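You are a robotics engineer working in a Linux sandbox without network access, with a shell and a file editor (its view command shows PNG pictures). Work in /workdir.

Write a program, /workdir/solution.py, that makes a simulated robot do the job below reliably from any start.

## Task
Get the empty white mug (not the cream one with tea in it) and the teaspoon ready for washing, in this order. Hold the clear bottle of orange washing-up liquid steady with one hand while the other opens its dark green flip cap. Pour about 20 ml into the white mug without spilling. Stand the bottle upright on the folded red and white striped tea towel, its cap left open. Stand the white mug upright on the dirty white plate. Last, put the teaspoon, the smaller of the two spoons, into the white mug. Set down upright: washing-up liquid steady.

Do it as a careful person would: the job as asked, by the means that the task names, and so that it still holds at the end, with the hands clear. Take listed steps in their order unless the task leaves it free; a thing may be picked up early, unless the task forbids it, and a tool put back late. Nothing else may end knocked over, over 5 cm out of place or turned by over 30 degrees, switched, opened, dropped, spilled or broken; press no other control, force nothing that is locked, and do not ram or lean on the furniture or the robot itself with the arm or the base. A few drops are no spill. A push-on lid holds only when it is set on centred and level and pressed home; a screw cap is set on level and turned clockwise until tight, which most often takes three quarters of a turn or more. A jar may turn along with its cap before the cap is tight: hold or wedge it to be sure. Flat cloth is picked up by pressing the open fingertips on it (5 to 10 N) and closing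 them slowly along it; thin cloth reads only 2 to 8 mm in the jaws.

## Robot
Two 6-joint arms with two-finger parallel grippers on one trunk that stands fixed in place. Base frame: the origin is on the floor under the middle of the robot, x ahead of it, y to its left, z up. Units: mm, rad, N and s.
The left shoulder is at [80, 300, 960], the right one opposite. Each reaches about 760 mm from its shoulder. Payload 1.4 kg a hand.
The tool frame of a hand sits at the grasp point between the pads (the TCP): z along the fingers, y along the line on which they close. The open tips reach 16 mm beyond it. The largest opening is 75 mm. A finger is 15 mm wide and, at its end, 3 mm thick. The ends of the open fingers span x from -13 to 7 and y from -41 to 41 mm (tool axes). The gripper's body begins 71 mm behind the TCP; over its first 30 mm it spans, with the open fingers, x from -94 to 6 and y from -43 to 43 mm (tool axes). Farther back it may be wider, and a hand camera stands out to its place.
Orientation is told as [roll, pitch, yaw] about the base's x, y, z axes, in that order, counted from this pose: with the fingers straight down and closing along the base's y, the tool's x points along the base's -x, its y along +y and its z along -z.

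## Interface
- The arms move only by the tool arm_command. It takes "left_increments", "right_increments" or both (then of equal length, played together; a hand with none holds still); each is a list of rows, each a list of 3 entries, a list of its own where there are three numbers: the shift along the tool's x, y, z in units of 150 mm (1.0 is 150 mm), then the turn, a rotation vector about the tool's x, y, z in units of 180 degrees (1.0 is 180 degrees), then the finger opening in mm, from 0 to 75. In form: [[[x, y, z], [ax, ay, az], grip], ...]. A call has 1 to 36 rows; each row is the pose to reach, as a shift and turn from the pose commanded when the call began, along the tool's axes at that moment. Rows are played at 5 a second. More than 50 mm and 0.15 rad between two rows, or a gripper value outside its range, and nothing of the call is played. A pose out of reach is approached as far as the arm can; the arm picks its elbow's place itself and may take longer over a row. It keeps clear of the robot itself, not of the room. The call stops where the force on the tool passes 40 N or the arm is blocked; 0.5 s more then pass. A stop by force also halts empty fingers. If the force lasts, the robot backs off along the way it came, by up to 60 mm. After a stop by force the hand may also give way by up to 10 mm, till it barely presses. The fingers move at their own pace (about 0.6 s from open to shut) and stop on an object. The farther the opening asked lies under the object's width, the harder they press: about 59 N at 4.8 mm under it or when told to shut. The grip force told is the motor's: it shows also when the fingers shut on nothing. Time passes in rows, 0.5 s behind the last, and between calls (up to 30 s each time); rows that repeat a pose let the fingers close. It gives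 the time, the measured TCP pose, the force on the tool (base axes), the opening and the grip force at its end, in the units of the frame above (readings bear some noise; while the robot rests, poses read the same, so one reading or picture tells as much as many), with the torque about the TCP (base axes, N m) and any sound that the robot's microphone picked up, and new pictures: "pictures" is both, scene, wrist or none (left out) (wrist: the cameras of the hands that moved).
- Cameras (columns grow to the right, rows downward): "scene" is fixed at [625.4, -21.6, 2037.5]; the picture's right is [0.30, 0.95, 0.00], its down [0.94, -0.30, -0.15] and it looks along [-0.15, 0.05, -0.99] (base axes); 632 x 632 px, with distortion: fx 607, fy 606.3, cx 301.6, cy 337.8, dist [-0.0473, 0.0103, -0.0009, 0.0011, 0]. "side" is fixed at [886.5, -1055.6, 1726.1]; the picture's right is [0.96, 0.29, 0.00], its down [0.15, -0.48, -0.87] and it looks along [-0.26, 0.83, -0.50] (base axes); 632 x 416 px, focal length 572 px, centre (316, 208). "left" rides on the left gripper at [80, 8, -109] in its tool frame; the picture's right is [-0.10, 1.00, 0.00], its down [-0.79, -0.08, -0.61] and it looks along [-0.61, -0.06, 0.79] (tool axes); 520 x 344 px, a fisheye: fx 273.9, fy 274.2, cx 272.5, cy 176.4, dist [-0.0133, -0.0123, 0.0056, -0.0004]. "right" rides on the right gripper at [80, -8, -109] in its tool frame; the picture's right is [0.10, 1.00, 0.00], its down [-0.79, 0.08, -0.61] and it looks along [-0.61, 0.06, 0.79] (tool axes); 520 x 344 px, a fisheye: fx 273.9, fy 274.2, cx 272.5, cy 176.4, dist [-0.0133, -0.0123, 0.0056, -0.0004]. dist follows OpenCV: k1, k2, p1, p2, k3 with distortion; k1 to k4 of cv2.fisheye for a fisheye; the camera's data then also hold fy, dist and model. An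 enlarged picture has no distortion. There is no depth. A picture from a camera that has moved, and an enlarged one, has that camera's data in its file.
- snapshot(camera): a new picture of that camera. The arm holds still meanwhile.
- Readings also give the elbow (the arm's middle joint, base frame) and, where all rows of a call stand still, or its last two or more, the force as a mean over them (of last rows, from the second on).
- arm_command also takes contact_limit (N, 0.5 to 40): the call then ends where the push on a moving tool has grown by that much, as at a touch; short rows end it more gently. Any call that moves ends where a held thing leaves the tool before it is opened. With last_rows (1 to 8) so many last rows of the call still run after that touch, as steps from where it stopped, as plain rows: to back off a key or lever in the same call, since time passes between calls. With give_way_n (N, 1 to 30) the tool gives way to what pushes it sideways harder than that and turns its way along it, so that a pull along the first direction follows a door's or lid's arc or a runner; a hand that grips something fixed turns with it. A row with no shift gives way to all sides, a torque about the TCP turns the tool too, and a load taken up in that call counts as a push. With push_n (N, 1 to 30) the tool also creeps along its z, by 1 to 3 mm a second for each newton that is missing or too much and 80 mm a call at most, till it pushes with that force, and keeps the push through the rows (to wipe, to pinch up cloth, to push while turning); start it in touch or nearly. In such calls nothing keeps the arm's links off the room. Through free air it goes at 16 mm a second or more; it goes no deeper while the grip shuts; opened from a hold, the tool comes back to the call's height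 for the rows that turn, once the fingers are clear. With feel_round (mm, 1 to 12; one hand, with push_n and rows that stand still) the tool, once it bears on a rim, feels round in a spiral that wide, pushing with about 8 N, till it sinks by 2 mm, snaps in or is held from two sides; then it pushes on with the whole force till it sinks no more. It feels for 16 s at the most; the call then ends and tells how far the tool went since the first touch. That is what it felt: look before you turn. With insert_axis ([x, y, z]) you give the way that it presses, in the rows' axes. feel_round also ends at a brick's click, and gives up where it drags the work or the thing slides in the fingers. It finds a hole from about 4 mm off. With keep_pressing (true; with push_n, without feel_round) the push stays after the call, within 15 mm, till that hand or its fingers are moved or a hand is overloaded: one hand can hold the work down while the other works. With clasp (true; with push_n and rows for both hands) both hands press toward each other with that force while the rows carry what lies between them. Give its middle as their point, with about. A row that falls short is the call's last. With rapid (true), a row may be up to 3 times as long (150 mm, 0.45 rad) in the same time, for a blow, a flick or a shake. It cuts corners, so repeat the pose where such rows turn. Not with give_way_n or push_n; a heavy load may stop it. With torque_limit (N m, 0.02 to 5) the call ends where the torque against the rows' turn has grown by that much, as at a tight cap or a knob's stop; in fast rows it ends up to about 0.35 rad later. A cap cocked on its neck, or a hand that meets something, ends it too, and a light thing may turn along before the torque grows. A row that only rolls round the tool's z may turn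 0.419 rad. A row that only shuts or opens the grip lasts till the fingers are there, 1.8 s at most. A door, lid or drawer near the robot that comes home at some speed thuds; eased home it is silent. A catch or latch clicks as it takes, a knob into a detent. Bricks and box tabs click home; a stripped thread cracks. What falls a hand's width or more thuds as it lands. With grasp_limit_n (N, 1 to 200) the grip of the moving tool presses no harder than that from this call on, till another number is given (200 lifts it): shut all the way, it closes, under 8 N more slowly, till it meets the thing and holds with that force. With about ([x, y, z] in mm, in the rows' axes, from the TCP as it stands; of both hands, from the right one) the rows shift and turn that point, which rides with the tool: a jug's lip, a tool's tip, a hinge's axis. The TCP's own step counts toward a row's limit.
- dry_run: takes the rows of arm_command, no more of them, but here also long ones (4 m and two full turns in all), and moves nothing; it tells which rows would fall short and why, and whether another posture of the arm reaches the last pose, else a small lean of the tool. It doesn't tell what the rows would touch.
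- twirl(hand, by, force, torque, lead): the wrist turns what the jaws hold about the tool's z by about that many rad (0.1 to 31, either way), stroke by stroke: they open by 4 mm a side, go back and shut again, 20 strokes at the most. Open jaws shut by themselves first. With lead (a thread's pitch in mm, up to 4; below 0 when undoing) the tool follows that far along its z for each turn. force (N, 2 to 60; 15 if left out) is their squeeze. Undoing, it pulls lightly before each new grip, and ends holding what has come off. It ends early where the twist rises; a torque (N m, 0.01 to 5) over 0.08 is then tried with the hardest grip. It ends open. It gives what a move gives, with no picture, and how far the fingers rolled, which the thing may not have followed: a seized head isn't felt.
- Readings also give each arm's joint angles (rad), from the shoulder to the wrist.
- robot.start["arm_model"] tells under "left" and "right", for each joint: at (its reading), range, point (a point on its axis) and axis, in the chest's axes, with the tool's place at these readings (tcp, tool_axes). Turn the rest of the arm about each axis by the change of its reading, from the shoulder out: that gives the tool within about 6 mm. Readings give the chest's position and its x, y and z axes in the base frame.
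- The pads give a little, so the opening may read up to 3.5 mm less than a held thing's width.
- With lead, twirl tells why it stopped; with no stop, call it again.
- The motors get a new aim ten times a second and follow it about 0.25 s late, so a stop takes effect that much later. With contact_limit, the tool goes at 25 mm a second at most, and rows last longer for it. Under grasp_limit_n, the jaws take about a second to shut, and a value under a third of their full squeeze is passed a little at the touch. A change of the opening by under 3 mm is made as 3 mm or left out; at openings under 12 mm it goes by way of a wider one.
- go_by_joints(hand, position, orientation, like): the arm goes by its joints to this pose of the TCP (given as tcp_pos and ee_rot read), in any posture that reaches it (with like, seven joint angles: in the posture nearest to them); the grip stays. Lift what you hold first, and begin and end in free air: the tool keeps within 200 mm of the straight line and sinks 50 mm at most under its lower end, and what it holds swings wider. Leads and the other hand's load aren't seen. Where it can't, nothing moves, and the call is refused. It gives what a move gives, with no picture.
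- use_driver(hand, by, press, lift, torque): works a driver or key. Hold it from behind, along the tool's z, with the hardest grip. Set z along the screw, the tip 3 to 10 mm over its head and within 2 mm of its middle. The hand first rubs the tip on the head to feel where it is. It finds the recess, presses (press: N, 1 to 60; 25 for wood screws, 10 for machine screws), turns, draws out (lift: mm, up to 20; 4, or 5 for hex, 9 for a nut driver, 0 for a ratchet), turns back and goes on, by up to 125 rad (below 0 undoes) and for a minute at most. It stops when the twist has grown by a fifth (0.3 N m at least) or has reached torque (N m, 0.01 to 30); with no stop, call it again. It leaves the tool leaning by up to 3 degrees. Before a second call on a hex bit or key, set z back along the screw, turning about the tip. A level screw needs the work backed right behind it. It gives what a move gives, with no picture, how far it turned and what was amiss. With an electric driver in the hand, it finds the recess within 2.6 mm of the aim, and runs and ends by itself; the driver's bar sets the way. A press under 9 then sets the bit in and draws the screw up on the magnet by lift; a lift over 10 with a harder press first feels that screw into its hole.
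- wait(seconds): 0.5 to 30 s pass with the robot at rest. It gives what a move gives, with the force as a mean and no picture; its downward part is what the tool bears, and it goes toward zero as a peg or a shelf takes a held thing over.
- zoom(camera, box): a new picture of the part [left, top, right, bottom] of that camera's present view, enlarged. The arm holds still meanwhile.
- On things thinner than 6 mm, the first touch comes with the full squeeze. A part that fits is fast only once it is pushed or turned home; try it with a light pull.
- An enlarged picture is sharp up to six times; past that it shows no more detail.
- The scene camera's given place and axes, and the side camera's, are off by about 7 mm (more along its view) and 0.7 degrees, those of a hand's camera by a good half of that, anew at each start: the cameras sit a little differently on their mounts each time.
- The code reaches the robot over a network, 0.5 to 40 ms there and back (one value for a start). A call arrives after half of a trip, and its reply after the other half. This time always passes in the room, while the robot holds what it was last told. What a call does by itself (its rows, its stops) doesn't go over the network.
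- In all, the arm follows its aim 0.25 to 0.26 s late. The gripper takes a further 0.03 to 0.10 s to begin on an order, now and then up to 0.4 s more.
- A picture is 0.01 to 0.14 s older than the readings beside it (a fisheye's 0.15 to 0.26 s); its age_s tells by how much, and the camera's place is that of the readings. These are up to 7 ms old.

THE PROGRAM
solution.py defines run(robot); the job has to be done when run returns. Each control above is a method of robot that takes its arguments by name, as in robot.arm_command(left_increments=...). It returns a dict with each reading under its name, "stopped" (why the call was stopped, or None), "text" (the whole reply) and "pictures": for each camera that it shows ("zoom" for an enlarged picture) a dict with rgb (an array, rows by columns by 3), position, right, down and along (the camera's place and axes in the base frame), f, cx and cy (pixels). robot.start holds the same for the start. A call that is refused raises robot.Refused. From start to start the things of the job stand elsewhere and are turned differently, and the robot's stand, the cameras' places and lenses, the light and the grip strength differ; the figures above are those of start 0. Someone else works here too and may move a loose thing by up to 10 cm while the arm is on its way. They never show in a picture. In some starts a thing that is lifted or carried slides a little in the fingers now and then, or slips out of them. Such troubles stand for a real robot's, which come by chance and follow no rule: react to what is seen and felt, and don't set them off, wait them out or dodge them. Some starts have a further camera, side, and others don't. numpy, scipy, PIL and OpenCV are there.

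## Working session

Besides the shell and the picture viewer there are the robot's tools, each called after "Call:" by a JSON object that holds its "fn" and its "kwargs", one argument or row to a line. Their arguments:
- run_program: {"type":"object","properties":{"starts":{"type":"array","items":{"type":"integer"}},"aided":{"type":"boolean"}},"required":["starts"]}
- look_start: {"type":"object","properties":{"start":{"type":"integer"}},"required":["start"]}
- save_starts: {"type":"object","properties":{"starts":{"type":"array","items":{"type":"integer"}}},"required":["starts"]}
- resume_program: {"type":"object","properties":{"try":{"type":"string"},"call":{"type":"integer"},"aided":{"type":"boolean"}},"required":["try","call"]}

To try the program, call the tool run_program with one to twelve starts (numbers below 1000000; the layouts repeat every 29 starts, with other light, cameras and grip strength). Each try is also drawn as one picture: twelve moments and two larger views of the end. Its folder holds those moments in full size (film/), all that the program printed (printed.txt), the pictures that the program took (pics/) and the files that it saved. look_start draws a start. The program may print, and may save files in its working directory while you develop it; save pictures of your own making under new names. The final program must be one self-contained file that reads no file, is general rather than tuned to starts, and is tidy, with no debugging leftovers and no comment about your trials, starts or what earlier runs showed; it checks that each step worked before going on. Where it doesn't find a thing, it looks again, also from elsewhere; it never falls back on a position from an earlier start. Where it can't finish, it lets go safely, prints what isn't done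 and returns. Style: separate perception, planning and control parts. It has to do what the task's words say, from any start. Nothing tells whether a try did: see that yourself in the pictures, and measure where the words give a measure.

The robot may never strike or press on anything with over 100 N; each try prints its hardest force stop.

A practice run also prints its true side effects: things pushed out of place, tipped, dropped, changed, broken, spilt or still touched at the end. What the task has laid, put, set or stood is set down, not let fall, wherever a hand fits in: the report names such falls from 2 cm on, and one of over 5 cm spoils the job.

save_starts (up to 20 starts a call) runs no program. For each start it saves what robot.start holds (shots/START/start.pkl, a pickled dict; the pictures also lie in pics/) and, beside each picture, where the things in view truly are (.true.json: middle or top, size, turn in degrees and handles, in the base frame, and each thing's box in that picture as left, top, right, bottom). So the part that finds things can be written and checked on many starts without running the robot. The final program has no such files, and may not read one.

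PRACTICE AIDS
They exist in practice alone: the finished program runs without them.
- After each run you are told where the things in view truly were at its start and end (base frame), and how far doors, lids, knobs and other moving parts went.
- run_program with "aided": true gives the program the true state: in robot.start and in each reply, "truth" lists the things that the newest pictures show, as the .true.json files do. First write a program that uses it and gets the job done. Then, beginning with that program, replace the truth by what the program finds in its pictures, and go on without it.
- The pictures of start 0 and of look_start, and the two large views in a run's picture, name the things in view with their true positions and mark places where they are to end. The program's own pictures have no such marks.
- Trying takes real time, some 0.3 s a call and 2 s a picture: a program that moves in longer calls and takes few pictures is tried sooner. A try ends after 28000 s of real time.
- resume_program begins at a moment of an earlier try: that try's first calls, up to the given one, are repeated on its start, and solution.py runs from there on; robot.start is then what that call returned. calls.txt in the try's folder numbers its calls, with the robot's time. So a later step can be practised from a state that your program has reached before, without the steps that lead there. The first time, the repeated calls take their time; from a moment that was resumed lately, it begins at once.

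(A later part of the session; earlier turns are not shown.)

```bash
cd /workdir; cat src/30_planning.py
```

```text
# ======================================================================================
# Planning: which hand takes a thing how, where it goes, and by which way
# ======================================================================================

CLUTTER_HEIGHT, LIFT = 105.0, 32.0
LEAST_ROOM, AMPLE_ROOM = 7.0, 30.0
OPENING = {"bottle": 75.0, "mug": 32.0, "spoon": 27.0}
TIGHT_OPENING = {"bottle": 62.0, "mug": 22.0, "spoon": 17.0}
LID_OPENING, LID_LIFT = 60.0, rad(40)
LID_MOVES = ("poised", "pinch", "lifted", "behind", "swept", "withdrawn")
TIP_CORNER = shift(7.0, 0.0, 16.0)
# The height that a hand aims at to look at a thing, and its pitch then.
VIEWS = {"bottle": (135, rad(25)), "mug": (MUG_HEIGHT, rad(58)), "plate": (PLATE_RIM, rad(62)), "spoon": (5, rad(65))}

# Things as obstacles: upright prisms round a line, as (from, to, hollow radius, thickness, bottom, top).
PRISMS = {
    "bottle": [((-19, 0), (19, 0), 0, 23, 0, 182), ((0, 0), (0, 0), 0, 18, 182, 223)],
    "open lid": [((0, 14), (0, 30), 0, 13, 210, 236)],
    "mug": [((0, 0), (0, 0), 37.7, 2, 0, MUG_HEIGHT), ((40, 0), (70, 0), 0, 8, 0, 87)],
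    "plate": [((0, 0), (0, 0), *part) for part in ((94, 6, 0, PLATE_RIM), (82, 6, 0, 14), (70, 6, 0, 10),
                                                   (0, 64, 0, PLATE_WELL))],
    "towel": [((0, 0), (0, 0), 0, 90, 0, TOWEL_HEIGHT)] + [((-68, y), (68, -y), 0, 17, 0, TOWEL_HEIGHT)
                                                          for y in (-68, 68)],
    "spoon": [((-62, 0), (58, 0), 0, 12, 0, 14)],
}

# Whatever moves is a set of balls (x, y, z, radius).
BALLS = {
    "bottle": np.array([(x, 0, z, 23) for x in (-19, 19) for z in (20, 55, 90, 125, 160)]
                       + [(0, 0, 200, 18), (0, 27, 222, 14)]),
    "mug": np.array([(*point, 15) for z in (14, 48, 81) for point in ring(25, z, 6)]
                    + [(60, 0, 35, 18), (60, 0, 68, 18)]),
    "spoon": np.array([(-66, 0, 3, 4), (-40, 0, 5, 4), (-15, 0, 9, 4), (10, 0, 12, 4), (44, 0, 12, 13),
                       (64, 0, 10, 6)]),
}
FINGER = np.array([(x, radius, z, radius) for z, radius, xs in
                   ((14, 2, (5, -3)), (0, 3, (4, -14)), (-20, 5.5, (1.5, -15, -30)), (-38, 8, (-1, -25, -48)),
                    (-57, 11, (-4, -30, -56, -83))) for x in xs])
HAND = np.array([(x, y, -81, 10) for x in (-4, -30, -57, -84) for y in (-33, 0, 33)]
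                + [(-44, 0, -118, 31), (-44, 0, -166, 42), (-80, 0, -101, 19),
                   (30, 0, -112, 8), (55, 0, -117, 8), (88, 8, -121, 17), (88, -8, -121, 17)])
LINKS = {1: np.array([(0, 0, z, 44) for z in (150, 205, 264)]),
         2: np.array([(0, 0, z, 42) for z in (55, 110, 160, 205)]),
         3: np.array([(0, 0, 0, 48)]),
         4: np.array([(-40, 0, 0, 38)])}
MAST = np.array([(-30, 0, z, 45) for z in range(950, 1600, 50)], float)


def placed(pose, balls):
    centres = transform(pose, balls[:, :3])
    return np.concatenate([centres, np.broadcast_to(balls[:, 3:], centres.shape[:-1] + (1,))], -1)


def arm_balls(model, joints, opening, load=None):
    """The arm, fingers first, with a load of (name, grasp)."""
    frames = model.frames(joints)
    finger = FINGER + [0, opening / 2, 0, 0]
    parts = [placed(frames[-1], np.vstack([finger, finger * [1, -1, 1, 1], HAND]))]
    parts += [placed(frames[index], balls) for index, balls in LINKS.items()]
    if load is not None:
        parts.append(placed(frames[-1] @ inverse(load[1]), BALLS[load[0]]))
    return np.concatenate(parts, -2)


def prism_distance(sideways, height, bottom, top):
    upward = np.maximum(height - top, bottom - height)
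    return np.hypot(np.maximum(sideways, 0), np.maximum(upward, 0)) + np.minimum(np.maximum(sideways, upward), 0)


def ball_distance(balls, others):
    """The least gap between two sets of balls."""
    a, b = balls[..., :3], others[..., :3]
    squares = (a * a).sum(-1)[..., None] + (b * b).sum(-1)[..., None, :] - 2 * a @ np.swapaxes(b, -1, -2)
    return (np.sqrt(abs(squares)) - balls[..., 3:] - others[..., None, :, 3]).min((-1, -2))


def grasps_of(name):
    """The ways to hold a thing, as tool poses in its frame, and what each costs."""
    if name == "bottle":
        ways = [(turn("z", end) @ shift(-4, 0, height) @ pointing(skew, rad(pitch)),
                 (height - 134) / 80 + pitch / 30 + 2 * abs(skew))
                for end, (height, pitch), skew in
                product((0, np.pi), ((134, 0), (144, 0), (144, 6)), rad([0, -10, 10]))]
        ways += [(turn("z", yaw) @ shift(13 - pitch / 6, 0, COLLAR_FOOT + 5.5) @ pointing(0, rad(pitch))
                  @ inverse(TIP_CORNER), 0.6 + pitch / 100)
                 for yaw, pitch in product(rad(np.arange(0, 360, 15)), (0, 20, 40))]
    elif name == "mug":
        ways = [(turn("z", angle) @ shift(MUG_BORE + 1, side * (62 - pitch) / 3, MUG_HEIGHT - 12 - pitch / 4)
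                 @ pointing(side * np.pi / 2, rad(pitch)) @ inverse(TIP_CORNER), (60 - pitch) / 50)
                for angle, side, pitch in product(rad(np.arange(60, 301, 20)), (-1, 1), (30, 40, 50, 60))]
    else:
        pitches = (45, 55, 64, 72, 80, 88)
        by_handle = [((along, 0, 0), 0, pitch, abs(pitch - 82) / 40 + 0.8 * (along < -40))
                     for along, pitch in product((-56, -36, -26), pitches)]
        by_neck = [((4, -lean / 8, height), lean, pitch, abs(pitch - 80) / 100 + (lean / 20) ** 2 + height / 8)
                   for lean, pitch, height in product((0, -9, 9, -17, 17, -25, 25), pitches, (0, 5))]
        ways = [(shift(*tips) @ turn("x", rad(lean)) @ pointing(yaw, rad(pitch)) @ inverse(TIP_CORNER), cost)
                for (tips, lean, pitch, cost), yaw in product(by_handle + by_neck, (0, np.pi))]
    return np.array([way[0] for way in ways]), np.array([way[1] for way in ways])


def by_collar(grasp):
    return place_of(grasp)[..., 2] > COLLAR_FOOT


def poised(name, hand):
    """Where the hand waits before it closes in on a thing, and where it withdraws to."""
    back, up = {"bottle": (48, 0), "mug": (0, 48), "spoon": (0, 35), "spoon in mug": (40, 25)}[name]
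    return shift(z=up) @ hand @ shift(z=-back)


def lid_moves(bottle, yaw):
    """The hand poses of LID_MOVES, from the yaw given in the bottle's frame: the lid is pinched and
    lifted, and then swept over with one finger."""
    aim = pointing(yaw, rad(6))
    reach = 9 + 5 * np.maximum(-np.sin(yaw), 0)
    pinch = shift(reach * np.cos(yaw), reach * np.sin(yaw) - 1.6, COLLAR_TOP + 2.5) @ aim @ inverse(TIP_CORNER)
    finger = shift(-7, np.sign(np.cos(yaw)) * LID_OPENING / 2, -5)
    behind, swept = (shift(0, y, COLLAR_TOP + 14) @ aim @ finger for y in (-22, 40 - 12 * abs(np.sin(yaw))))
    moves = [pinch @ shift(z=-42), pinch, hinged(LID_LIFT) @ pinch, behind, swept,
             shift(z=22) @ swept @ shift(z=-35)]
    return bottle[..., None, :, :] @ np.stack(moves, -3)


def pouring(spot, tilt):
    """The bottle's poses at these tilts, beside a mug at spot; it tips toward the spot's -y."""
    marks = rad([0, 20, 45, 60, 72, 85, 110])
    aside = np.interp(tilt, marks, [135, 95, 48, 26, 20, 20, 21])
    height = np.interp(tilt, marks, [COLLAR_TOP + LIFT + 5, 242, 200, 162, 134, 124, 121])
    return spot[..., None, :, :] @ shift(0, aside, height) @ turn("x", tilt) @ shift(z=-COLLAR_TOP)


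def spoon_in_mug(mug, toward, lean, spin, height):
    """The spoon's poses over the mug and in it, its tip that high over the floor and leaning toward a yaw."""
    hanging = turn("y", np.pi / 2 - lean) @ turn("x", spin) @ shift(-SPOON_LENGTH / 2, 0, -10)
    tips = np.stack([shift(0 * lean, 0, MUG_HEIGHT + 22), shift(36 * np.tan(lean), 0, MUG_FLOOR + height)], -3)
    return (shift(*place_of(mug)) @ turn("z", toward))[..., None, :, :] @ tips @ hanging[..., None, :, :]


@dataclass
class Choice:
    """A way to do something and its merit; -inf where there is none."""
    merit: float = -np.inf
    plan: object = None

    def __bool__(self):
        return bool(self.merit > -np.inf)


def best_of(merits, plans):
    if not len(merits):
        return Choice()
    best = int(np.argmax(merits))
    return Choice(merits[best], plans[best])


class Planner:
    """unrest shakes up the choice of grasps, so that one that has failed is not tried over and over."""

    def __init__(self, scene, arms):
        self.scene, self.arms, self.unrest = scene, arms, 0.0
        self.random = np.random.default_rng(0)

    def other(self, arm):
        return next(other for other in self.arms if other is not arm)

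    # --- Room and reach

    def room(self, balls, without=None, floor=0.0):
        """The least gap between balls and the scene without one thing. floor is added to their gaps to the worktop."""
        height = balls[..., 2] - WORKTOP
        gaps = [height + floor, prism_distance(look_up(self.scene.clutter, cells(balls)), height, -500, CLUTTER_HEIGHT)]
        for name, pose in self.scene.poses.items():
            if name == without:
                continue
            local = transform(inverse(pose), balls[..., :3])
            parts = PRISMS[name] + (PRISMS["open lid"] if name == "bottle" and self.scene.lid_angle > 0 else [])
            for start, end, hollow, thickness, bottom, top in parts:
                line, point = np.subtract(end, start), local[..., :2] - start
                nearest = (point @ line / (line @ line + 1e-9)).clip(0, 1)[..., None] * line
                sideways = abs(length(point - nearest) - hollow) - thickness
                gaps.append(prism_distance(sideways, local[..., 2], bottom or -500, top))
        return (np.min(gaps, 0) - balls[..., 3]).min(-1)

    def rate(self, arm, poses, opening, name, load=None, beside=None, least_slack=0.04, touching=False, tight=False):
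        """The merit of each run of hand poses [n, k, 4, 4] at a thing, by its room and its slack to the joints'
        limits. The fingers may be touching the worktop, and where it is tight they may graze other things."""
        joints, slack = arm.model.solve(poses)
        merits, slack = np.full(len(poses), -np.inf), slack.min(-1) - least_slack
        for batch in np.array_split(np.flatnonzero(slack > 0), 1 + (slack > 0).sum() // 200):
            if not len(batch):
                continue
            balls = arm_balls(arm.model, joints[batch], opening, load)
            fingers = np.arange(balls.shape[-2]) < 2 * len(FINGER)
            balls[..., 3] -= tight * (4 + 6 * fingers)
            room = self.room(balls, name, touching * AMPLE_ROOM * fingers)
            if beside is not None:
                room = np.minimum(room, ball_distance(balls, beside[batch, None]))
            room = room.min(-1)
            merit = np.sqrt(room.clip(0, AMPLE_ROOM) / AMPLE_ROOM) * 2 + np.sqrt(slack[batch].clip(0, 0.3) / 0.3)
            merits[batch] = np.where(room > LEAST_ROOM, merit, -np.inf)
        return merits

    def rate_hold(self, arm, name, hands, tight=False, **options):
        """The merit of taking or leaving a standing thing with these hand poses."""
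        poses = np.stack([hands, poised(name, hands), shift(z=LIFT) @ hands], 1)
        opening = (TIGHT_OPENING if tight else OPENING)[name]
        return self.rate(arm, poses, opening, name, touching=name == "spoon", tight=tight, **options)

    def finger_opening(self, arm, name, grasp):
        """How far the fingers open to take a thing."""
        roomy = self.rate_hold(arm, name, self.scene.poses[name] @ grasp[None])[0] > -np.inf
        return (OPENING if roomy else TIGHT_OPENING)[name]

    def free_spots(self, name, count, arms):
        """Poses within these arms' range in which a thing can stand on bare worktop that has been seen."""
        random = np.random.default_rng(0)
        places = GRID[::3, ::3][self.scene.bare[::3, ::3] > 15]
        places = places[np.all([length(places - arm.model.origin[:2]) < 730 for arm in arms], 0)]
        if not len(places):
            return np.zeros((0, 4, 4))
        spots = standing(*random.choice(places, count).T, random.uniform(-np.pi, np.pi, count))
        footprint = placed(spots, BALLS[name] * [1, 1, 0, 1])
        on_top = (look_up(self.scene.bare, cells(footprint)) - footprint[..., 3]).min(-1)
        return spots[(on_top > 18) & (self.room(footprint, name, floor=500) > 20)]

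    def travel(self, name, spots):
        """The cost of moving a thing to each spot."""
        here = self.scene.poses[name]
        return length(place_of(spots) - place_of(here)) / 600 + abs(wrap(yaw_of(spots) - yaw_of(here))) / 8

    # --- Tasks: each tells how well an arm can do it with a given grasp

    def opening(self, arm, grasp):
        """Where the bottle is to stand while the other hand opens it, and that hand's yaw in the bottle's frame."""
        if by_collar(grasp):
            return Choice()
        stations = np.concatenate([self.scene.poses["bottle"][None], self.free_spots("bottle", 5000, self.arms)])
        holding = self.rate_hold(arm, "bottle", stations @ grasp) - self.travel("bottle", stations)
        holding[0] += 0.3
        stations, holding = stations[holding > -np.inf], holding[holding > -np.inf]
        skews = rad(np.arange(-40, 41, 10))
        station, skew = (index.ravel() for index in np.indices((len(stations), len(skews))))
        yaws = (np.pi if grasp[0, 2] > 0 else 0) + skews[skew]
        holder = arm_balls(arm.model, arm.model.solve(stations @ grasp)[0], BOTTLE_THICKNESS)
        merits = self.rate(self.other(arm), lid_moves(stations[station], yaws), LID_OPENING, "bottle",
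                           beside=holder[station])
        merits = (merits + holding[station]) / 2 - skews[skew] ** 2
        return best_of(merits, list(zip(stations[station], yaws)))

    def pour(self, arm, grasp):
        """How the frame of pouring() is to be turned about the mug."""
        if by_collar(grasp):
            return Choice()
        spots = self.scene.poses["mug"] @ turn("z", rad(np.arange(0, 360, 6)))
        hands = pouring(spots, rad([0, 20, 45, 60, 72, 85, 106])) @ grasp
        merits = self.rate(arm, hands, BOTTLE_THICKNESS, "bottle", load=("bottle", grasp))
        return best_of(merits - self.travel("bottle", hands[:, 0] @ inverse(grasp)) / 2, spots)

    def standing_on(self, name, support):
        return lambda arm, grasp: self.stand(arm, grasp, name, support)

    def stand(self, arm, grasp, name, support):
        """Where the bottle is to stand on the towel, or the mug on the plate."""
        centre = self.scene.poses[support]
        shorts = np.arange(0, 55, 3) if support == "towel" else np.array([0, 8])
        short, yaw = (grid.ravel() for grid in np.meshgrid(shorts, rad(np.arange(0, 360, 4))))
        inward = arm.model.origin[:2] - place_of(centre)[:2]
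        spots = standing(*(place_of(centre)[:2] + short[:, None] * inward / length(inward)).T, yaw,
                         WORKTOP + SUPPORT_HEIGHT[support])
        merits = self.rate_hold(arm, name, spots @ grasp, least_slack=0.0 if support == "towel" else 0.04)
        return best_of(merits - short / 40 - (short / 28) ** 4 - self.travel(name, spots) / 2, spots)

    def insert(self, arm, grasp):
        """How the spoon goes into the mug: the arguments of spoon_in_mug()."""
        leanings = [(0, 0)] + list(product(rad(np.arange(0, 360, 45)), rad([10, 20])))
        ways = np.array([(*leaning, spin, height) for leaning, spin, height in
                         product(leanings, rad(np.arange(0, 360, 15)), (1.0, 12.0))])
        over, inside = np.moveaxis(spoon_in_mug(self.scene.poses["mug"], *ways.T) @ grasp, 1, 0)
        poses = np.stack([over, inside, poised("spoon in mug", inside)], 1)
        return best_of(self.rate(arm, poses, OPENING["spoon"], "spoon") - 3 * ways[:, 1] ** 2 - ways[:, 3] / 30, ways)

    # --- Choosing hand and grasp

    def next_hold(self, name, task, then=None):
        """How to take a thing for a task, and if possible for the task then as well: (arm, grasp, None), or
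        (arm, grasp, spot) where it is first to be put down at spot and taken anew."""
        def worth(arm, grasp):
            merit = task(arm, grasp).merit
            return merit - 1.5 * (then is not None and merit > -np.inf and then(arm, grasp).merit < 0.3)

        def ranked(holds):
            return sorted((hold for hold in holds if hold[2] > -np.inf), key=lambda hold: -hold[2])

        def new_holds(tight):
            hands = self.scene.poses[name] @ grasps
            return ranked((arm, grasp, merit) for arm in self.arms
                          for grasp, merit in zip(grasps, self.rate_hold(arm, name, hands, tight) - costs))

        grasps, costs = grasps_of(name)
        usable = ~by_collar(grasps) | (self.scene.lid_angle == 0)
        grasps, costs = grasps[usable], costs[usable] + self.random.uniform(0, self.unrest, usable.sum())
        takes = [(arm, arm.grasp, 0.0) for arm in self.arms if arm.held == name] or new_holds(False) or new_holds(True)
        if not takes:
            raise Trouble(f"no hand can take the {name} where it is")
        worths = [worth(arm, grasp) for arm, grasp, _ in takes]
        best = np.argmax(np.add(worths, [merit for _, _, merit in takes]))
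        if worths[best] < 1.0:
            uses = ranked((arm, grasp, worth(arm, grasp) - cost) for arm in self.arms
                          for grasp, cost in zip(grasps, costs))
            uses = [use for use in uses if use[2] > worths[best] + 0.6]
            relay = self.relay(name, takes[:30], uses[:16], 1500) or self.relay(name, takes, uses[:60], 6000)
            if relay:
                return relay.plan
        if worths[best] == -np.inf:
            raise Trouble(f"no hold on the {name} would serve")
        return *takes[best][:2], None

    def relay(self, name, takes, uses, count):
        """The best spot to put a thing with one of the holds takes, so that one of the holds uses can be had."""
        best = Choice()
        for pair in product(self.arms, repeat=2):
            spots = self.free_spots(name, count, pair)
            first, second = ([hold for hold in holds if hold[0] is arm] for holds, arm in zip((takes, uses), pair))
            if first and second and len(spots):
                leaving, retaking = (np.array([self.rate_hold(arm, name, spots @ grasp, least_slack=0.08) + merit
                                               for arm, grasp, merit in holds]) for holds in (first, second))
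                choice = best_of(leaving.max(0) + retaking.max(0) - self.travel(name, spots),
                                 [(*first[take][:2], spot) for take, spot in zip(leaving.argmax(0), spots)])
                best = max(best, choice, key=lambda entry: entry.merit)
        return best

    def rest(self, arm):
        """Where the held thing can be put down."""
        spots = self.free_spots(arm.held, 6000, [arm])
        choice = best_of(self.rate_hold(arm, arm.held, spots @ arm.grasp) - 2 * self.travel(arm.held, spots), spots)
        if not choice:
            raise Trouble(f"there is no place to put the {arm.held} down")
        return choice.plan

    @staticmethod
    def retreat(arm):
        """Where an empty hand goes to come away from what it was at: up if it points down, else back."""
        steps = [(50, 0), (35, 0), (35, 25), (15, 45)] if arm.pose[2, 2] < -0.35 else [(12, 50), (0, 45), (25, 25)]
        poses = [shift(z=up) @ arm.pose @ shift(z=-back) for up, back in steps]
        return next((pose for pose in poses if arm.model.solve(straight(arm.pose, pose))[1].min() > -0.08), arm.pose)

    def viewpoint(self, arm, name, then):
        """Joint angles from which the hand's camera sees a thing from a safe distance, near the hand pose then."""
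        height, best_pitch = VIEWS[name]
        yaw, pitch, distance = np.array(list(product(rad(np.arange(-180, 180, 10)), rad(np.arange(-20, 21, 10)),
                                                     (110, 150, 200, 260, 330)))).T
        hands = shift(*transform(self.scene.poses[name], height * UP)) @ pointing(yaw, best_pitch + pitch)
        joints, slack = arm.model.solve(hands @ shift(z=-distance))
        joints, costs = joints[slack > 0.05], (4 * abs(pitch) + distance / 150)[slack > 0.05]
        if not len(joints):
            return Choice()
        costs += length(joints - arm.model.solve(then)[0]) - self.clearance(arm, joints).clip(max=55) / 10
        return best_of(-costs, joints)

    # --- Ways

    def clearance(self, arm, joints):
        """The gap between the arm, with what it holds, and everything else."""
        other = self.other(arm)
        balls = arm_balls(arm.model, joints, arm.gap, (arm.held, arm.grasp) if arm.held else None)
        robot = np.vstack([arm_balls(other.model, other.joints, other.gap), MAST])
        return np.minimum(self.room(balls, arm.held), ball_distance(balls, robot))

    def free_way(self, arm, goal):
        """A joint path through free air."""
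        start = arm.joints
        between = start + self.random.uniform(0, 1, (120, 1)) * (goal - start)
        raised = arm.model.solve(shift(*self.random.uniform((-120, -60, 20), (20, 60, 200), (120, 3)).T)
                                 @ arm.model.pose(between))[0]
        vias = np.vstack([raised, between + self.random.normal(0, 0.35, (120, 6)), [PARKED]])
        vias = vias[((vias > arm.model.LIMITS[0] + 0.1) & (vias < arm.model.LIMITS[1] - 0.1)).all(-1)]
        return self._way(arm, start, goal, vias, (500, 450, 350, 220, 170, 110), 45,
                         lambda joints: (joints, np.ones(len(joints))))

    def carrying_way(self, arm, start, goal):
        """A joint path that takes the held thing, upright and low, from one raised pose to another."""
        ahead = np.arctan2(arm.grasp[1, 2], arm.grasp[0, 2])
        start, goal = (np.array([*place_of(pose), wrap(yaw_of(pose) + ahead)]) for pose in (start, goal))
        vias = start + self.random.uniform(0, 1, (300, 1)) * (goal - start)
        vias += self.random.normal(0, 1, (300, 4)) * (90, 90, 0, 0.5)
        vias[:, 2] += self.random.choice([0, 0, 15, 25], 300)
        vias = np.vstack([[end + [0, 0, rise, 0] for end in (start, goal) for rise in (25, 95, 130)], vias])

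        def solve(states):
            return arm.model.solve(standing(*states[:, :2].T, states[:, 3] - ahead, states[:, 2]) @ arm.grasp)
        return self._way(arm, start, goal, vias, (1, 1, 3, 150), 24, solve)

    def _way(self, arm, start, goal, vias, weights, wanted, solve):
        """The shortest chain of straight legs that keeps the wanted gap, or less where the ends have less."""
        def gaps(states):
            joints, slack = solve(states)
            return np.where(slack > -0.03, self.clearance(arm, joints), -np.inf)

        def leg(a, b):
            return np.linspace(a, b, 2 + int(length((b - a) * weights) / 12))

        ends, via_gaps = gaps(np.array([start, goal])), gaps(vias)
        for gap, growth, count in ((wanted, 0.25, 50), (wanted * 0.6, 0.08, 80), (LEAST_ROOM, 0.0, 200)):
            def blocked(states):
                near_ends = (ends - 3 + growth * length((states[:, None] - [start, goal]) * weights)).min(-1)
                return gaps(states) < np.minimum(gap, near_ends)

            nodes = np.vstack([start, goal, vias[via_gaps > gap][:count]])
            costs, clear = length((nodes[:, None] - nodes) * weights) + 30, set()
            while True:
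                before = dijkstra(costs, indices=1, return_predecessors=True)[1]
                chain = [0]
                while before[chain[-1]] >= 0:
                    chain.append(before[chain[-1]])
                legs = list(zip(chain, chain[1:]))
                if not legs:
                    break
                if clear.issuperset(legs):
                    return solve(np.vstack([leg(nodes[a], nodes[b]) for a, b in legs]))[0]
                for a, b in set(legs) - clear:
                    if blocked(leg(nodes[a], nodes[b])).any():
                        costs[a, b] = costs[b, a] = 0
                    else:
                        clear.add((a, b))
        raise Trouble(f"the {arm.side} arm finds no clear way")
```

```bash
cd /workdir; cat src/40_control.py dev/harness.py
```

```text
# ======================================================================================
# Control: moving the soft arms
# ======================================================================================

BRISK, STEADY, GENTLE = 36.0, 22.0, 9.0


class Stopped(Trouble):
    """The robot has ended a move by itself."""


class Link:
    """The line to the robot; it keeps the newest readings."""

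    def __init__(self, robot):
        self.robot = robot
        self.readings = dict(robot.start)
        self.arms = [Arm(self, side) for side in ("left", "right")]

    def attempt(self, control, **arguments):
        """The reply to a call, or None if it is refused."""
        try:
            reply = getattr(self.robot, control)(**arguments)
        except self.robot.Refused:
            return None
        self.readings.update(reply)
        return reply

    def call(self, control, **arguments):
        reply = self.attempt(control, **arguments)
        if reply is None:
            raise Trouble(f"{control} was refused")
        return reply


class Arm:
    """Follows joint paths, aiming beyond them by what friction and the load take away."""

    STIFFNESS = np.array([40.0, 40.0, 40.0, 10.0, 10.0, 10.0])
    FRICTION = np.array([4.0, 9.0, 8.0, 9.0, 6.0, 6.0]) / 1000
    ROCKING = np.outer(np.linspace(2.5, 0, 11) * (-1) ** np.arange(11), FRICTION * [1, 1, -1, 1, 1, 1])
    MOST_BIAS, ROWS_PER_CALL, TURN_PER_MM = 0.025, 36, 0.0036

    def __init__(self, link, side):
        self.link, self.side = link, side
        self.nominal, self.model = (Kinematics(side, link.readings["chest position"]) for _ in range(2))
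        self.aim = self.joints
        self.bias = np.zeros(6)
        self.heading = np.zeros(6)
        self.opening = 75.0
        self.weight, self.weight_centre = 0.0, np.zeros(3)
        self.held, self.grasp, self.width = None, None, None
        self.lifted = self.slipped = False

    @property
    def joints(self):
        return np.delete(np.array(self.link.readings[self.side + "_joint angles"]), 2)

    @property
    def pose(self):
        return self.model.pose(self.joints)

    @property
    def gap(self):
        return self.link.readings[self.side + "_opening"]

    @property
    def laden(self):
        return self.weight > 1

    def sag(self, joints):
        """How far each joint gives under one newton of load."""
        return -self.model.jacobian(joints, self.weight_centre)[..., 2] / 1000 / self.STIFFNESS

    def follow(self, path, pace=STEADY, weight=None, free=True):
        """Follow a joint path. weight is the load at its end; free says that nothing is touched there."""
        before, self.weight = self.weight, self.weight if weight is None else weight
        path = self._paced(path, pace)
        weights = np.linspace(before, self.weight, len(path) + 1)[1:]
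        self._play(path + self._lead(path) - weights[:, None] * self.sag(path))
        if free:
            if not self.laden and abs(path[-1] - self.joints).max() > 0.02:
                self._hop(self.aim)
            self._learn(path[-1] - self.joints)

    def trace(self, poses, pace=STEADY, **options):
        path, slack = self.model.solve(poses)
        if slack.min() < -0.12:
            raise Trouble(f"the {self.side} hand cannot reach along its way")
        self.follow(path, pace, **options)

    def glide(self, pose, pace=STEADY, **options):
        self.trace(straight(self.pose, pose), pace, **options)

    def settle(self, pose, tolerance=2.0):
        """Come to rest within tolerance of a pose in free air. A light hand rocks its joints out of their friction."""
        for _ in range(3 if self.laden else 5):
            miss = inverse(self.pose) @ pose
            distance = length(place_of(miss))
            if distance < tolerance and length(rotation_vector(miss)) < max(0.02, tolerance / 120):
                return
            if self.laden or distance > 8:
                self.glide(pose, GENTLE)
            else:
                goal, self.heading = self.model.solve(pose)[0], np.zeros(6)
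                self._play_rows(goal + self.bias + self.ROCKING)
                self._learn(goal - self.joints)

    def touch_down(self, pose, above, yielding=3.5):
        """Sink toward a pose in steps, from that far above it, till the hand trails by yielding more than it did."""
        self.glide(shift(z=above) @ pose, GENTLE, free=False)
        lags = [place_of(self.pose - pose)[2] - above]
        for height in np.arange(above - 5, -27, -5):
            self.trace(straight(shift(z=height + 5) @ pose, shift(z=height) @ pose), GENTLE, free=False)
            lags.append(place_of(self.pose - pose)[2] - height)
            if lags[-1] > max(min(lags), 0) + yielding:
                break

    def bear_down(self, depth):
        """Give up the load's weight and aim that much lower than the hand is."""
        self.glide(shift(z=-depth) @ self.pose, GENTLE, weight=0.0, free=False)

    def beat(self, poses):
        """Pass through these poses at five a second."""
        path = self.model.solve(poses)[0]
        self._play_rows(path + self._lead(path) - self.weight * self.sag(path), rapid=True)

    def fingers(self, opening, squeeze=200):
        self.opening = float(opening)
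        self._send(np.array([self.aim] * 3), grasp_limit_n=squeeze)

    def take(self, name, grasp):
        self.held, self.grasp, self.width = name, grasp, self.gap
        self.lifted = self.slipped = False

    def release(self, opening):
        self.held, self.weight = None, 0.0
        self.fingers(opening)

    def regain(self):
        """A stop leaves the motors' aim unknown: set it anew, so that the arm stays where it is."""
        self.aim = self.joints
        self._go_by_joints(self.joints + self.bias - self.weight * self.sag(self.joints))

    def _play(self, aims):
        """Rows take the lag of a laden arm for a blockage, so that one goes in hops."""
        if not self.laden:
            return self._play_rows(aims)
        for aim in aims:
            if not self._hop(aim):
                self._play_rows([aim])

    def _play_rows(self, aims, rapid=False):
        """Send the motors through these joint angles, one row each where a row can step that far."""
        aims = np.vstack([self.aim, aims])
        travel, spin = self._steps(aims)
        parts = np.ceil(np.maximum(travel / 48, spin / 0.145).clip(1e-9) / (3 if rapid else 1)).astype(int)
        rows = np.concatenate([np.linspace(a, b, n + 1)[1:] for a, b, n in zip(aims, aims[1:], parts)])
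        for batch in np.array_split(rows, -(-len(rows) // self.ROWS_PER_CALL)):
            self._send(batch, rapid=rapid)

    def _send(self, aims, **options):
        rows = [[(place_of(move) / 150).tolist(), (rotation_vector(move) / np.pi).tolist(), self.opening]
                for move in inverse(self.nominal.pose(self.aim)) @ self.nominal.pose(aims)]
        reply = self.link.call("arm_command", **{self.side + "_increments": rows}, **options)
        self.aim = aims[-1]
        self._check(reply)

    def _hop(self, aim):
        """Set the motors' aim outright, and tell whether the robot allowed it."""
        reply = self._go_by_joints(aim)
        if reply:
            self._check(reply)
        return bool(reply)

    def _go_by_joints(self, aim):
        pose = self.nominal.pose(aim)
        angles = Rotation.from_matrix(pose[:3, :3] * [-1, 1, -1]).as_euler("xyz")
        reply = self.link.attempt("go_by_joints", hand=self.side, position=place_of(pose).tolist(),
                                  orientation=angles.tolist(), like=np.insert(aim, 2, 0).tolist())
        if reply:
            self.aim = aim
        return reply

    def _check(self, reply):
        slipped = self.held and not self.slipped and self.gap < max(self.width - 8, 0.8)
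        if slipped:
            self.slipped = True
        if reply["stopped"]:
            for arm in self.link.arms:
                arm.regain()
        if slipped:
            raise Trouble(f"the {self.held} has slipped")
        if reply["stopped"]:
            raise Stopped(f"the {self.side} arm {reply['stopped']}")

    def _learn(self, miss):
        """Put a miss down to the load as far as it fits, and else to a bias of the joints."""
        if self.laden:
            sag = self.sag(self.joints)
            extra = -0.6 * (sag @ miss) / (sag @ sag)
            self.weight, miss = self.weight + extra, miss + extra * sag
        self.bias = (self.bias + 0.5 * miss).clip(-self.MOST_BIAS, self.MOST_BIAS)

    def _steps(self, path):
        poses = self.nominal.pose(path)
        moves = inverse(poses[:-1]) @ poses[1:]
        return length(place_of(moves)), length(rotation_vector(moves))

    def _paced(self, path, pace):
        """The path in rows of at most pace mm, eased at both ends, or in somewhat longer hops."""
        travel, spin = self._steps(path)
        along = np.concatenate([[0], np.cumsum(np.maximum(travel, spin / self.TURN_PER_MM) + 1e-6)])
        if self.laden or along[-1] < 6:
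            speed = np.ones(int(along[-1] / pace / 1.5) + 1)
        else:
            rows = np.arange(int(along[-1] / pace + 2.5))
            speed = np.minimum(np.minimum(rows, rows[::-1]) + 1, 3)
        marks = np.cumsum(speed) / speed.sum() * along[-1]
        return np.stack([np.interp(marks, along, joint) for joint in path.T], -1)

    def _lead(self, path):
        """The learnt bias, and a lead over friction in the way that each joint last moved."""
        last, leads = self.joints, []
        for joints in path:
            moving = abs(joints - last) > 0.0015
            self.heading = np.where(moving, np.sign(joints - last), self.heading)
            last = np.where(moving, joints, last)
            leads.append(self.bias + self.FRICTION * (1 + self.weight / 5) * self.heading)
        return np.array(leads)



# ---- harness
import pickle,time,traceback
np.set_printoptions(precision=1,suppress=True,linewidth=200)
LOUD=0; LOG=[]; TRUTH={}
def truth_of(reply):
    for t in reply.get('truth') or []:
        k={'washing-up liquid bottle':'bottle','folded tea towel':'towel','side plate':'plate','teaspoon':'spoon','flip lid':'lid'}.get(t['name'],t['name'])
        if k=='mug' and ('tea' in str(t) or t.get('_skip')): continue
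        if k=='mug':
            if any(u is not t and u['name']=='mug' and reply['truth'].index(u)<reply['truth'].index(t) for u in reply['truth']): continue
            if 'mug' in TRUTH and length(np.subtract(t['centre'],TRUTH['mug']['centre']))>250 and length(np.subtract(t['centre'],TRUTH['plate']['centre']))>120: continue
        TRUTH[k]=t
_call=Link.attempt
def call(self,control,**kw):
    t=self.readings['t']; r=_call(self,control,**kw); call.n+=1; call.t=self.readings['t']
    if r is None: say('REFUSED',control,kw.get('hand'),np.array(kw.get('position',[])))
    else: truth_of(r)
    return r
call.n=0; call.t=0; Link.attempt=call
TR=open('trace.txt','w')
def traced(name):
    old=getattr(Arm,name)
    def send(self,moves,**o):
        aj=moves[-1] if name=='_send' else moves; aim=self.nominal.pose(aj); import sys; f=sys._getframe(1); names=[]
        while f and len(names)<8: names.append(f.f_code.co_name); f=f.f_back
        try: return old(self,moves,**o)
        finally:
            R=self.link.readings; p=self.nominal.pose(self.joints)
            print(call.n,'%.1f'%call.t,self.side[0],len(moves) if name=='_send' else 'H','<'.join(n for n in names if n not in('new','_play','_play_rows','_hop','follow','trace','lift_','sv','send')),'at',place_of(p),hd(p),'lag',place_of(aim-p),np.degrees(aj-self.joints),'q',np.degrees(self.joints).astype(int),'w %.1f'%self.weight,'b',np.degrees(self.bias),'F',np.array(R[self.side+'_force']),'gap',self.gap,R['stopped'] or '',T(self.held) if self.held else '',file=TR,flush=True)
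    setattr(Arm,name,send)
traced('_send'); traced('_go_by_joints')
SAID=open('said.txt','w')
def say(*a):
    print('[%d %.0fs]'%(call.n,call.t),*a,file=SAID,flush=True)
    if a[0] in ('TROUBLE','NOTSEEN','BEAT rows'): print('[%d]'%call.n,*a)
_fit=View.fit
def fit(self,outline,pose,*a,**k):
    s=_fit(self,outline,pose,*a,**k); fit.last=dict(picture=self.picture,camera=self.camera,outline=outline,pose=pose,args=a,found=s.pose,score=s.score,twist=s.twist); return s
View.fit=fit
_sight=Eyes.sight
def sight(self,arm,name,*a,**k):
    before=arm.pose
    try: return _sight(self,arm,name,*a,**k)
    finally:
        L=dict(fit.last,name=name,side=arm.side,call=call.n,hand=before,lid=self.scene.lid_angle); LOG.append(L); t=L['twist']
        if L['score']<.4 or learn.chi>12 or LOUD: say('sight',arm.side,name,'%.2f'%L['score'],t[:3],np.degrees(t[3:]),'sd',np.sqrt(L['args'][0].diagonal()[:3]),'chi %.0f'%learn.chi)
Eyes.sight=sight
def dump(): pickle.dump(LOG,open('log.pkl','wb'))
_learn=Calibration.learn
def learn(self,model,joints,s,*a,**k):
    S=self.doubt(model,joints,s.centre); learn.chi=s.twist@np.linalg.solve(np.eye(6)+s.information@S,s.information)@s.twist
    return _learn(self,model,joints,s,*a,**k)
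learn.chi=-1; Calibration.learn=learn
def T(name):
    t=TRUTH.get(name,{}); return '%s@%s y%s t%s'%(name,np.array(t.get('centre',[])).astype(int),t.get('yaw'),t.get('tilt'))
def desc(p): return '(%d,%d,%d,%d)'%(*place_of(p),np.degrees(yaw_of(p)))
def hd(p): return 'y%d p%d'%(np.degrees(np.arctan2(p[1,2],p[0,2])),np.degrees(np.arcsin(-p[2,2])))
def wrapm(cls,name,after):
    old=getattr(cls,name)
    def new(self,*a,**k):
        r=old(self,*a,**k); after(self,r,*a,**k); return r
    setattr(cls,name,new)
_T=Trouble.__init__
def ti(self,*a): _T(self,*a); say('TROUBLE',*a)
Trouble.__init__=ti
wrapm(Job,'grip',lambda j,r,arm,name,g:say('gripped',arm.side,name,'NECK'*bool(by_collar(g)),hd(arm.pose),'gap',arm.gap,'miss',place_of(inverse(j.scene.poses[name]@g)@arm.pose)))
wrapm(Job,'set_down',lambda j,r,arm,spot,*a:say('set',arm.held,desc(spot),'miss',place_of(arm.pose@inverse(arm.grasp))-place_of(spot)))
LASTN={}
def noted(e,r,name,s,arm):
    o=LASTN.get(name); LASTN[name]=s.pose
    if r and o is not None and length(place_of(o-s.pose))<4 and s.lid in (None,0): return
    if r and o is not None and length(place_of(o-s.pose))<4 and LASTN.get('lid')==s.lid: return
    if s.lid is not None: LASTN['lid']=s.lid
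    say('note' if r else 'NOTSEEN',name,desc(s.pose),'%.2f'%s.score,'' if s.lid is None else 'lid %d'%np.degrees(s.lid),T(name).split('@')[1] if name in('bottle','mug','spoon') else '')
wrapm(Eyes,'note',noted)
_mf=mug_floor
def mug_floor(view,mug):
    fl=_mf(view,mug); rim=transform(mug, ring(MUG_RADIUS - 1.6, MUG_HEIGHT)); t=np.percentile(warmth(view.colours(fl)),95) - np.median(warmth(view.colours(rim)))
    if abs(t-LASTN.get('tint',9))>.08: say('tint %.2f n%d'%(t,len(fl)))
    LASTN['tint']=t; return fl
def mm(e,r):
    if 'mouth' in LASTN: c=r-LASTN['mouth']; say('mouth change %.3f'%np.mean(abs(c-np.median(c,0)).max(-1)>.3))
    LASTN['mouth']=r
wrapm(Eyes,'mug_mouth',mm)
_cf=Eyes.confirm
def cf(self,name,balls):
    pic=self.picture; keep=[]
    self.picture=lambda c:(keep.append(pic(c)),keep[-1])[1]
    try: _cf(self,name,balls)
    finally:
        del self.picture; view,pose=View(keep[0]),self.scene.poses[name]; o=outline_of(name,view,pose); o=o[unhidden(view,transform(pose,o[:,0]),balls)]
        say('confirm',name,len(o),*(['%.2f/%.2f'%(view.agreement(o,pose,1.5),self.overview.agreement(o,pose,1.5))] if len(o) else []))
Eyes.confirm=cf
_lift=Job.lift
def lift(self,arm):
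    was=arm.lifted; _lift(self,arm)
    if not was: say('lifted',arm.held,'w %.1f'%arm.weight,'z',(arm.pose@inverse(arm.grasp))[2,3].round(),'gap',arm.gap)
Job.lift=lift
_wp=Eyes.watch_pouring
def wp(self,arm):
    b=arm.pose@inverse(arm.grasp)
    try: _wp(self,arm)
    finally: L=dict(fit.last,name='pour',call=call.n,pose=b); LOG.append(L); say('watch %.2f'%L['score'],transform(L['found']-b,COLLAR_TOP*UP),np.degrees(L['twist'][3:]))
Eyes.watch_pouring=wp
wrapm(Arm,'fingers',lambda a,r,o,*x,**k:o==0 and __import__('sys')._getframe(2).f_code.co_name=='pinch_lid' and say('pinch',a.gap))
wrapm(Eyes,'look_at_lid',lambda e,r:say('lid %d'%np.degrees(e.scene.lid_angle)))
_sv=Job.survey
def sv(self,*a,**k):
    r=_sv(self,*a,**k)
    if not hasattr(self,'dumped') and 'plate' in TRUTH:
        self.dumped=1; sc=self.scene; pickle.dump((dict(sc.poses),sc.clutter,sc.bare,np.r_[place_of(sc.poses['plate'])[:2]-TRUTH['plate']['centre'][:2],0]),open('scene.pkl','wb'))
    return r
Job.survey=sv
def run(robot):
    truth_of(robot.start); t0=time.process_time()
    try: j=Job(robot); j.run()
    except SystemExit: pass
    finally: dump(); say('cpu %.0f'%(time.process_time()-t0))
```

Call:
{"fn": "run_program", "kwargs": {
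  "starts": [52,26,1,28],
  "aided": true
}}

```text
start 52: the program ran to its end; ended at 98 s after 57 calls; force stops 0; side effects: mug white tipped; picture: runs/062_start52/film.png
truly, at the start (base frame, mm): washing-up liquid bottle middle [588.0, 99.0, 1007.0], turned -61.0 degrees; flip lid middle [587.0, 98.0, 1118.0], turned to -0.0 degrees (shut 0.0, open 150.0); mug middle [554.0, 238.0, 947.0], turned 169.0 degrees; folded tea towel middle [770.0, 2.0, 908.0], turned -27.0 degrees; side plate middle [487.0, -171.0, 910.0], turned -90.0 degrees; teaspoon middle [496.0, -377.0, 907.0], turned 89.0 degrees; cutlery drawer middle [609.0, 150.0, 754.0], slid to 0.0 (shut 0.0, open 400.0); tumbler middle [600.0, -570.0, 946.0], turned -90.0 degrees; food cupboard door middle [424.0, -351.0, 503.0], turned to 0.0 degrees (shut 0.0, open 100.0); utensil drawer middle [608.0, 150.0, 600.0], slid to 0.0 (shut 0.0, open 400.0); mug middle [740.0, -370.0, 947.0], turned -125.0 degrees
truly, at the end (base frame, mm): washing-up liquid bottle middle [588.0, 99.0, 1007.0], turned -61.0 degrees; flip lid middle [587.0, 98.0, 1118.0], turned to -0.0 degrees (shut 0.0, open 150.0); mug middle [597.0, 207.0, 931.0], turned 147.0 degrees; folded tea towel middle [770.0, 2.0, 908.0], turned -27.0 degrees; side plate middle [487.0, -171.0, 910.0], turned -90.0 degrees; teaspoon middle [496.0, -377.0, 907.0], turned 89.0 degrees
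truly, parts that move: flip lid turns from 0 (shut) to 150 (open) degrees: -0 at the start, -0 to -0 on the way, -0 at the end; cutlery drawer slides from 0 (shut) to 400 (open) mm: 0 at the start, 0 to 0 on the way, 0 at the end; food cupboard door turns from 0 (shut) to 100 (open) degrees: 0 at the start, 0 to 0 on the way, 0 at the end; utensil drawer slides from 0 (shut) to 400 (open) mm: 0 at the start, 0 to 0 on the way, 0 at the end
[35] TROUBLE the mug has slipped
Looking again, as the mug has slipped.
[41] NOTSEEN mug (576,237,900,-9) 0.10  [597 207 931] y147.0 t89
[57] TROUBLE the mug is not to be seen

start 26: the program ran to its end; ended at 785 s after 575 calls; force stops 0; side effects: none; picture: runs/062_start26/film.png
truly, at the start (base frame, mm): washing-up liquid bottle middle [536.0, 84.0, 1007.0], turned 113.0 degrees; flip lid middle [537.0, 84.0, 1118.0], turned to -0.0 degrees (shut 0.0, open 150.0); mug middle [408.0, 258.0, 947.0], turned -147.0 degrees; folded tea towel middle [697.0, -6.0, 908.0], turned 158.0 degrees; side plate middle [448.0, -124.0, 910.0], turned -68.0 degrees; teaspoon middle [497.0, -314.0, 907.0], turned 150.0 degrees; cutlery drawer middle [559.0, 150.0, 754.0], slid to 0.0 (shut 0.0, open 400.0); tumbler middle [550.0, -570.0, 946.0], turned -90.0 degrees; food cupboard door middle [374.0, -351.0, 503.0], turned to 0.0 degrees (shut 0.0, open 100.0); mug middle [690.0, -370.0, 947.0], turned -125.0 degrees; mug middle [730.0, -210.0, 947.0], turned -70.0 degrees; spoon middle [705.0, 335.0, 909.0], turned -16.0 degrees; utensil drawer middle [558.0, 150.0, 600.0], slid to 0.0 (shut 0.0, open 400.0)
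truly, at the end (base frame, mm): washing-up liquid bottle middle [536.0, 84.0, 1007.0], turned 113.0 degrees; flip lid middle [537.0, 84.0, 1118.0], turned to -0.0 degrees (shut 0.0, open 150.0); mug middle [434.0, -128.0, 954.0], turned -150.0 degrees; folded tea towel middle [697.0, -6.0, 908.0], turned 158.0 degrees; side plate middle [449.0, -125.0, 910.0], turned -67.0 degrees; teaspoon middle [519.0, -179.0, 919.0], turned 177.0 degrees
truly, parts that move: flip lid turns from 0 (shut) to 150 (open) degrees: -0 at the start, -0 to -0 on the way, -0 at the end; cutlery drawer slides from 0 (shut) to 400 (open) mm: 0 at the start, 0 to 0 on the way, 0 at the end; food cupboard door turns from 0 (shut) to 100 (open) degrees: 0 at the start, 0 to 0 on the way, 0 at the end; utensil drawer slides from 0 (shut) to 400 (open) mm: 0 at the start, 0 to 0 on the way, 0 at the end; kettle switch turns from 0 (shut) to 14 (open) degrees: 0 at the start, 0 to 0 on the way, 0 at the end; kettle lid turns from 0 (shut) to 82 (open) degrees: -0 at the start, -0 to -0 on the way, -0 at the end
poon where it is.
[275] TROUBLE no hand can take the spoon where it is
Looking again, as no hand can take the spoon where it is.
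[289] TROUBLE no hand can take the spoon where it is
Looking again, as no hand can take the spoon where it is.
[304] TROUBLE no hand can take the spoon where it is
Looking again, as no hand can take the spoon where it is.
[319] TROUBLE no hand can take the spoon where it is
Looking again, as no hand can take the spoon where it is.
[333] TROUBLE no hand can take the spoon where it is
Looking again, as no hand can take the spoon where it is.
[348] TROUBLE no hand can take the spoon where it is
Looking again, as no hand can take the spoon where it is.
[363] TROUBLE no hand can take the spoon where it is
Looking again, as no hand can take the spoon where it is.
[378] TROUBLE no hand can take the spoon where it is
Looking again, as no hand can take the spoon where it is.
[392] TROUBLE no hand can take the spoon where it is
Looking again, as no hand can take the spoon where it is.
[406] TROUBLE no hand can take the spoon where it is
Looking again, as no hand can take the spoon where it is.
[420] TROUBLE no hand can take the spoon where it is
Looking again, as no hand can take the spoon where it is.
[434] TROUBLE no hand can take the spoon where it is
Looking again, as no hand can take the spoon where it is.
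[448] TROUBLE no hand can take the spoon where it is
Looking again, as no hand can take the spoon where it is.
[462] TROUBLE no hand can take the spoon where it is
Looking again, as no hand can take the spoon where it is.
[476] TROUBLE no hand can take the spoon where it is
Looking again, as no hand can take the spoon where it is.
[490] TROUBLE no hand can take the spoon where it is
Looking again, as no hand can take the spoon where it is.
[504] TROUBLE no hand can take the spoon where it is
Looking again, as no hand can take the spoon where it is.
[518] TROUBLE no hand can take the spoon where it is
Looking again, as no hand can take the spoon where it is.
[532] TROUBLE no hand can take the spoon where it is
Looking again, as no hand can take the spoon where it is.
[547] TROUBLE no hand can take the spoon where it is
Looking again, as no hand can take the spoon where it is.
[561] TROUBLE no hand can take the spoon where it is
Looking again, as no hand can take the spoon where it is.
[575] TROUBLE no hand can take the spoon where it is
Looking again, as no hand can take the spoon where it is.
Not done: put the teaspoon into the mug

start 1: the program ran to its end; ended at 875 s after 623 calls; force stops 0; side effects: none; picture: runs/062_start1/film.png
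truly, at the start (base frame, mm): washing-up liquid bottle middle [552.0, 100.0, 1007.0], turned 33.0 degrees; flip lid middle [553.0, 99.0, 1118.0], turned to -0.0 degrees (shut 0.0, open 150.0); mug middle [584.0, 368.0, 947.0], turned 82.0 degrees; folded tea towel middle [723.0, -13.0, 908.0], turned -165.0 degrees; side plate middle [500.0, -108.0, 910.0], turned 88.0 degrees; teaspoon middle [582.0, -306.0, 907.0], turned -173.0 degrees; cutlery drawer middle [609.0, 150.0, 754.0], slid to 0.0 (shut 0.0, open 400.0); tumbler middle [600.0, -570.0, 946.0], turned -90.0 degrees; food cupboard door middle [424.0, -351.0, 503.0], turned to 0.0 degrees (shut 0.0, open 100.0); utensil drawer middle [608.0, 150.0, 600.0], slid to 0.0 (shut 0.0, open 400.0)
truly, at the end (base frame, mm): washing-up liquid bottle middle [552.0, 100.0, 1007.0], turned 33.0 degrees; flip lid middle [553.0, 99.0, 1118.0], turned to -0.0 degrees (shut 0.0, open 150.0); mug middle [508.0, -93.0, 954.0], turned 77.0 degrees; folded tea towel middle [723.0, -13.0, 908.0], turned -165.0 degrees; side plate middle [502.0, -109.0, 910.0], turned 87.0 degrees; teaspoon middle [552.0, -185.0, 919.0], turned 153.0 degrees
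truly, parts that move: flip lid turns from 0 (shut) to 150 (open) degrees: -0 at the start, -0 to -0 on the way, -0 at the end; cutlery drawer slides from 0 (shut) to 400 (open) mm: 0 at the start, 0 to 0 on the way, 0 at the end; food cupboard door turns from 0 (shut) to 100 (open) degrees: 0 at the start, 0 to 0 on the way, 0 at the end; utensil drawer slides from 0 (shut) to 400 (open) mm: 0 at the start, 0 to 0 on the way, 0 at the end; kettle switch turns from 0 (shut) to 14 (open) degrees: 0 at the start, 0 to 0 on the way, 0 at the end
[117] TROUBLE the spoon was let fall
Looking again, as the spoon was let fall.
[162] TROUBLE the spoon was let fall
Looking again, as the spoon was let fall.
[245] TROUBLE the spoon was let fall
Looking again, as the spoon was let fall.
[325] TROUBLE the spoon was let fall
Looking again, as the spoon was let fall.
[367] TROUBLE the fingers missed the spoon
Looking again, as the fingers missed the spoon.
[409] TROUBLE the fingers missed the spoon
Looking again, as the fingers missed the spoon.
[450] TROUBLE the fingers missed the spoon
Looking again, as the fingers missed the spoon.
[488] TROUBLE the fingers missed the spoon
Looking again, as the fingers missed the spoon.
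[526] TROUBLE the fingers missed the spoon
Looking again, as the fingers missed the spoon.
[543] NOTSEEN spoon (564,-192,910,153) 0.37  [ 552 -185  919] y153.0 t7
[559] NOTSEEN spoon (657,-24,899,107) 0.31  [ 552 -185  919] y153.0 t7
[569] TROUBLE no hand can take the spoon where it is
Looking again, as no hand can take the spoon where it is.
[583] NOTSEEN spoon (657,-23,899,107) 0.30  [ 552 -185  919] y153.0 t7
[588] NOTSEEN spoon (648,-25,900,103) 0.52  [ 552 -185  919] y153.0 t7
[596] NOTSEEN spoon (702,75,909,-19) 0.12  [ 552 -185  919] y153.0 t7
[606] NOTSEEN spoon (510,7,900,170) 0.12  [ 552 -185  919] y153.0 t7
[622] NOTSEEN spoon (702,-113,907,-161) 0.14  [ 552 -185  919] y153.0 t7
[623] TROUBLE the spoon is not to be seen

start 28: the program ran to its end; ended at 365 s after 255 calls; force stops 0; side effects: none; picture: runs/062_start28/film.png
truly, at the start (base frame, mm): washing-up liquid bottle middle [444.0, 179.0, 1007.0], turned 83.0 degrees; flip lid middle [445.0, 179.0, 1118.0], turned to -0.0 degrees (shut 0.0, open 150.0); mug middle [498.0, 360.0, 947.0], turned 118.0 degrees; folded tea towel middle [708.0, 32.0, 908.0], turned -176.0 degrees; side plate middle [468.0, -125.0, 910.0], turned 178.0 degrees; teaspoon middle [546.0, -293.0, 907.0], turned -7.0 degrees; cutlery drawer middle [609.0, 200.0, 754.0], slid to 0.0 (shut 0.0, open 400.0); tumbler middle [600.0, -520.0, 946.0], turned -90.0 degrees; food cupboard door middle [424.0, -301.0, 503.0], turned to 0.0 degrees (shut 0.0, open 100.0); utensil drawer middle [608.0, 200.0, 600.0], slid to 0.0 (shut 0.0, open 400.0); mug middle [740.0, -320.0, 947.0], turned -125.0 degrees
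truly, at the end (base frame, mm): washing-up liquid bottle middle [444.0, 179.0, 1007.0], turned 83.0 degrees; flip lid middle [445.0, 179.0, 1118.0], turned to -0.0 degrees (shut 0.0, open 150.0); mug middle [465.0, -108.0, 954.0], turned 109.0 degrees; folded tea towel middle [708.0, 32.0, 908.0], turned -176.0 degrees; side plate middle [468.0, -125.0, 910.0], turned 178.0 degrees; teaspoon middle [501.0, -223.0, 918.0], turned 126.0 degrees; tumbler middle [600.0, -520.0, 946.0], turned -90.0 degrees
truly, parts that move: flip lid turns from 0 (shut) to 150 (open) degrees: -0 at the start, -0 to -0 on the way, -0 at the end; cutlery drawer slides from 0 (shut) to 400 (open) mm: 0 at the start, 0 to 0 on the way, 0 at the end; food cupboard door turns from 0 (shut) to 100 (open) degrees: 0 at the start, 0 to 0 on the way, 0 at the end; utensil drawer slides from 0 (shut) to 400 (open) mm: 0 at the start, 0 to 0 on the way, 0 at the end; kettle switch turns from 0 (shut) to 14 (open) degrees: 0 at the start, 0 to 0 on the way, 0 at the end
[81] TROUBLE the spoon was let fall
Looking again, as the spoon was let fall.
[130] TROUBLE the spoon was let fall
Looking again, as the spoon was let fall.
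[211] TROUBLE the spoon was let fall
Looking again, as the spoon was let fall.
[229] NOTSEEN spoon (712,392,899,170) 0.30  [ 501 -223  918] y126.0 t8
[244] NOTSEEN spoon (446,-440,899,-140) 0.28  [ 501 -223  918] y126.0 t8
[254] NOTSEEN spoon (590,-374,899,-41) 0.31  [ 501 -223  918] y126.0 t8
[255] TROUBLE the spoon is not to be seen
```

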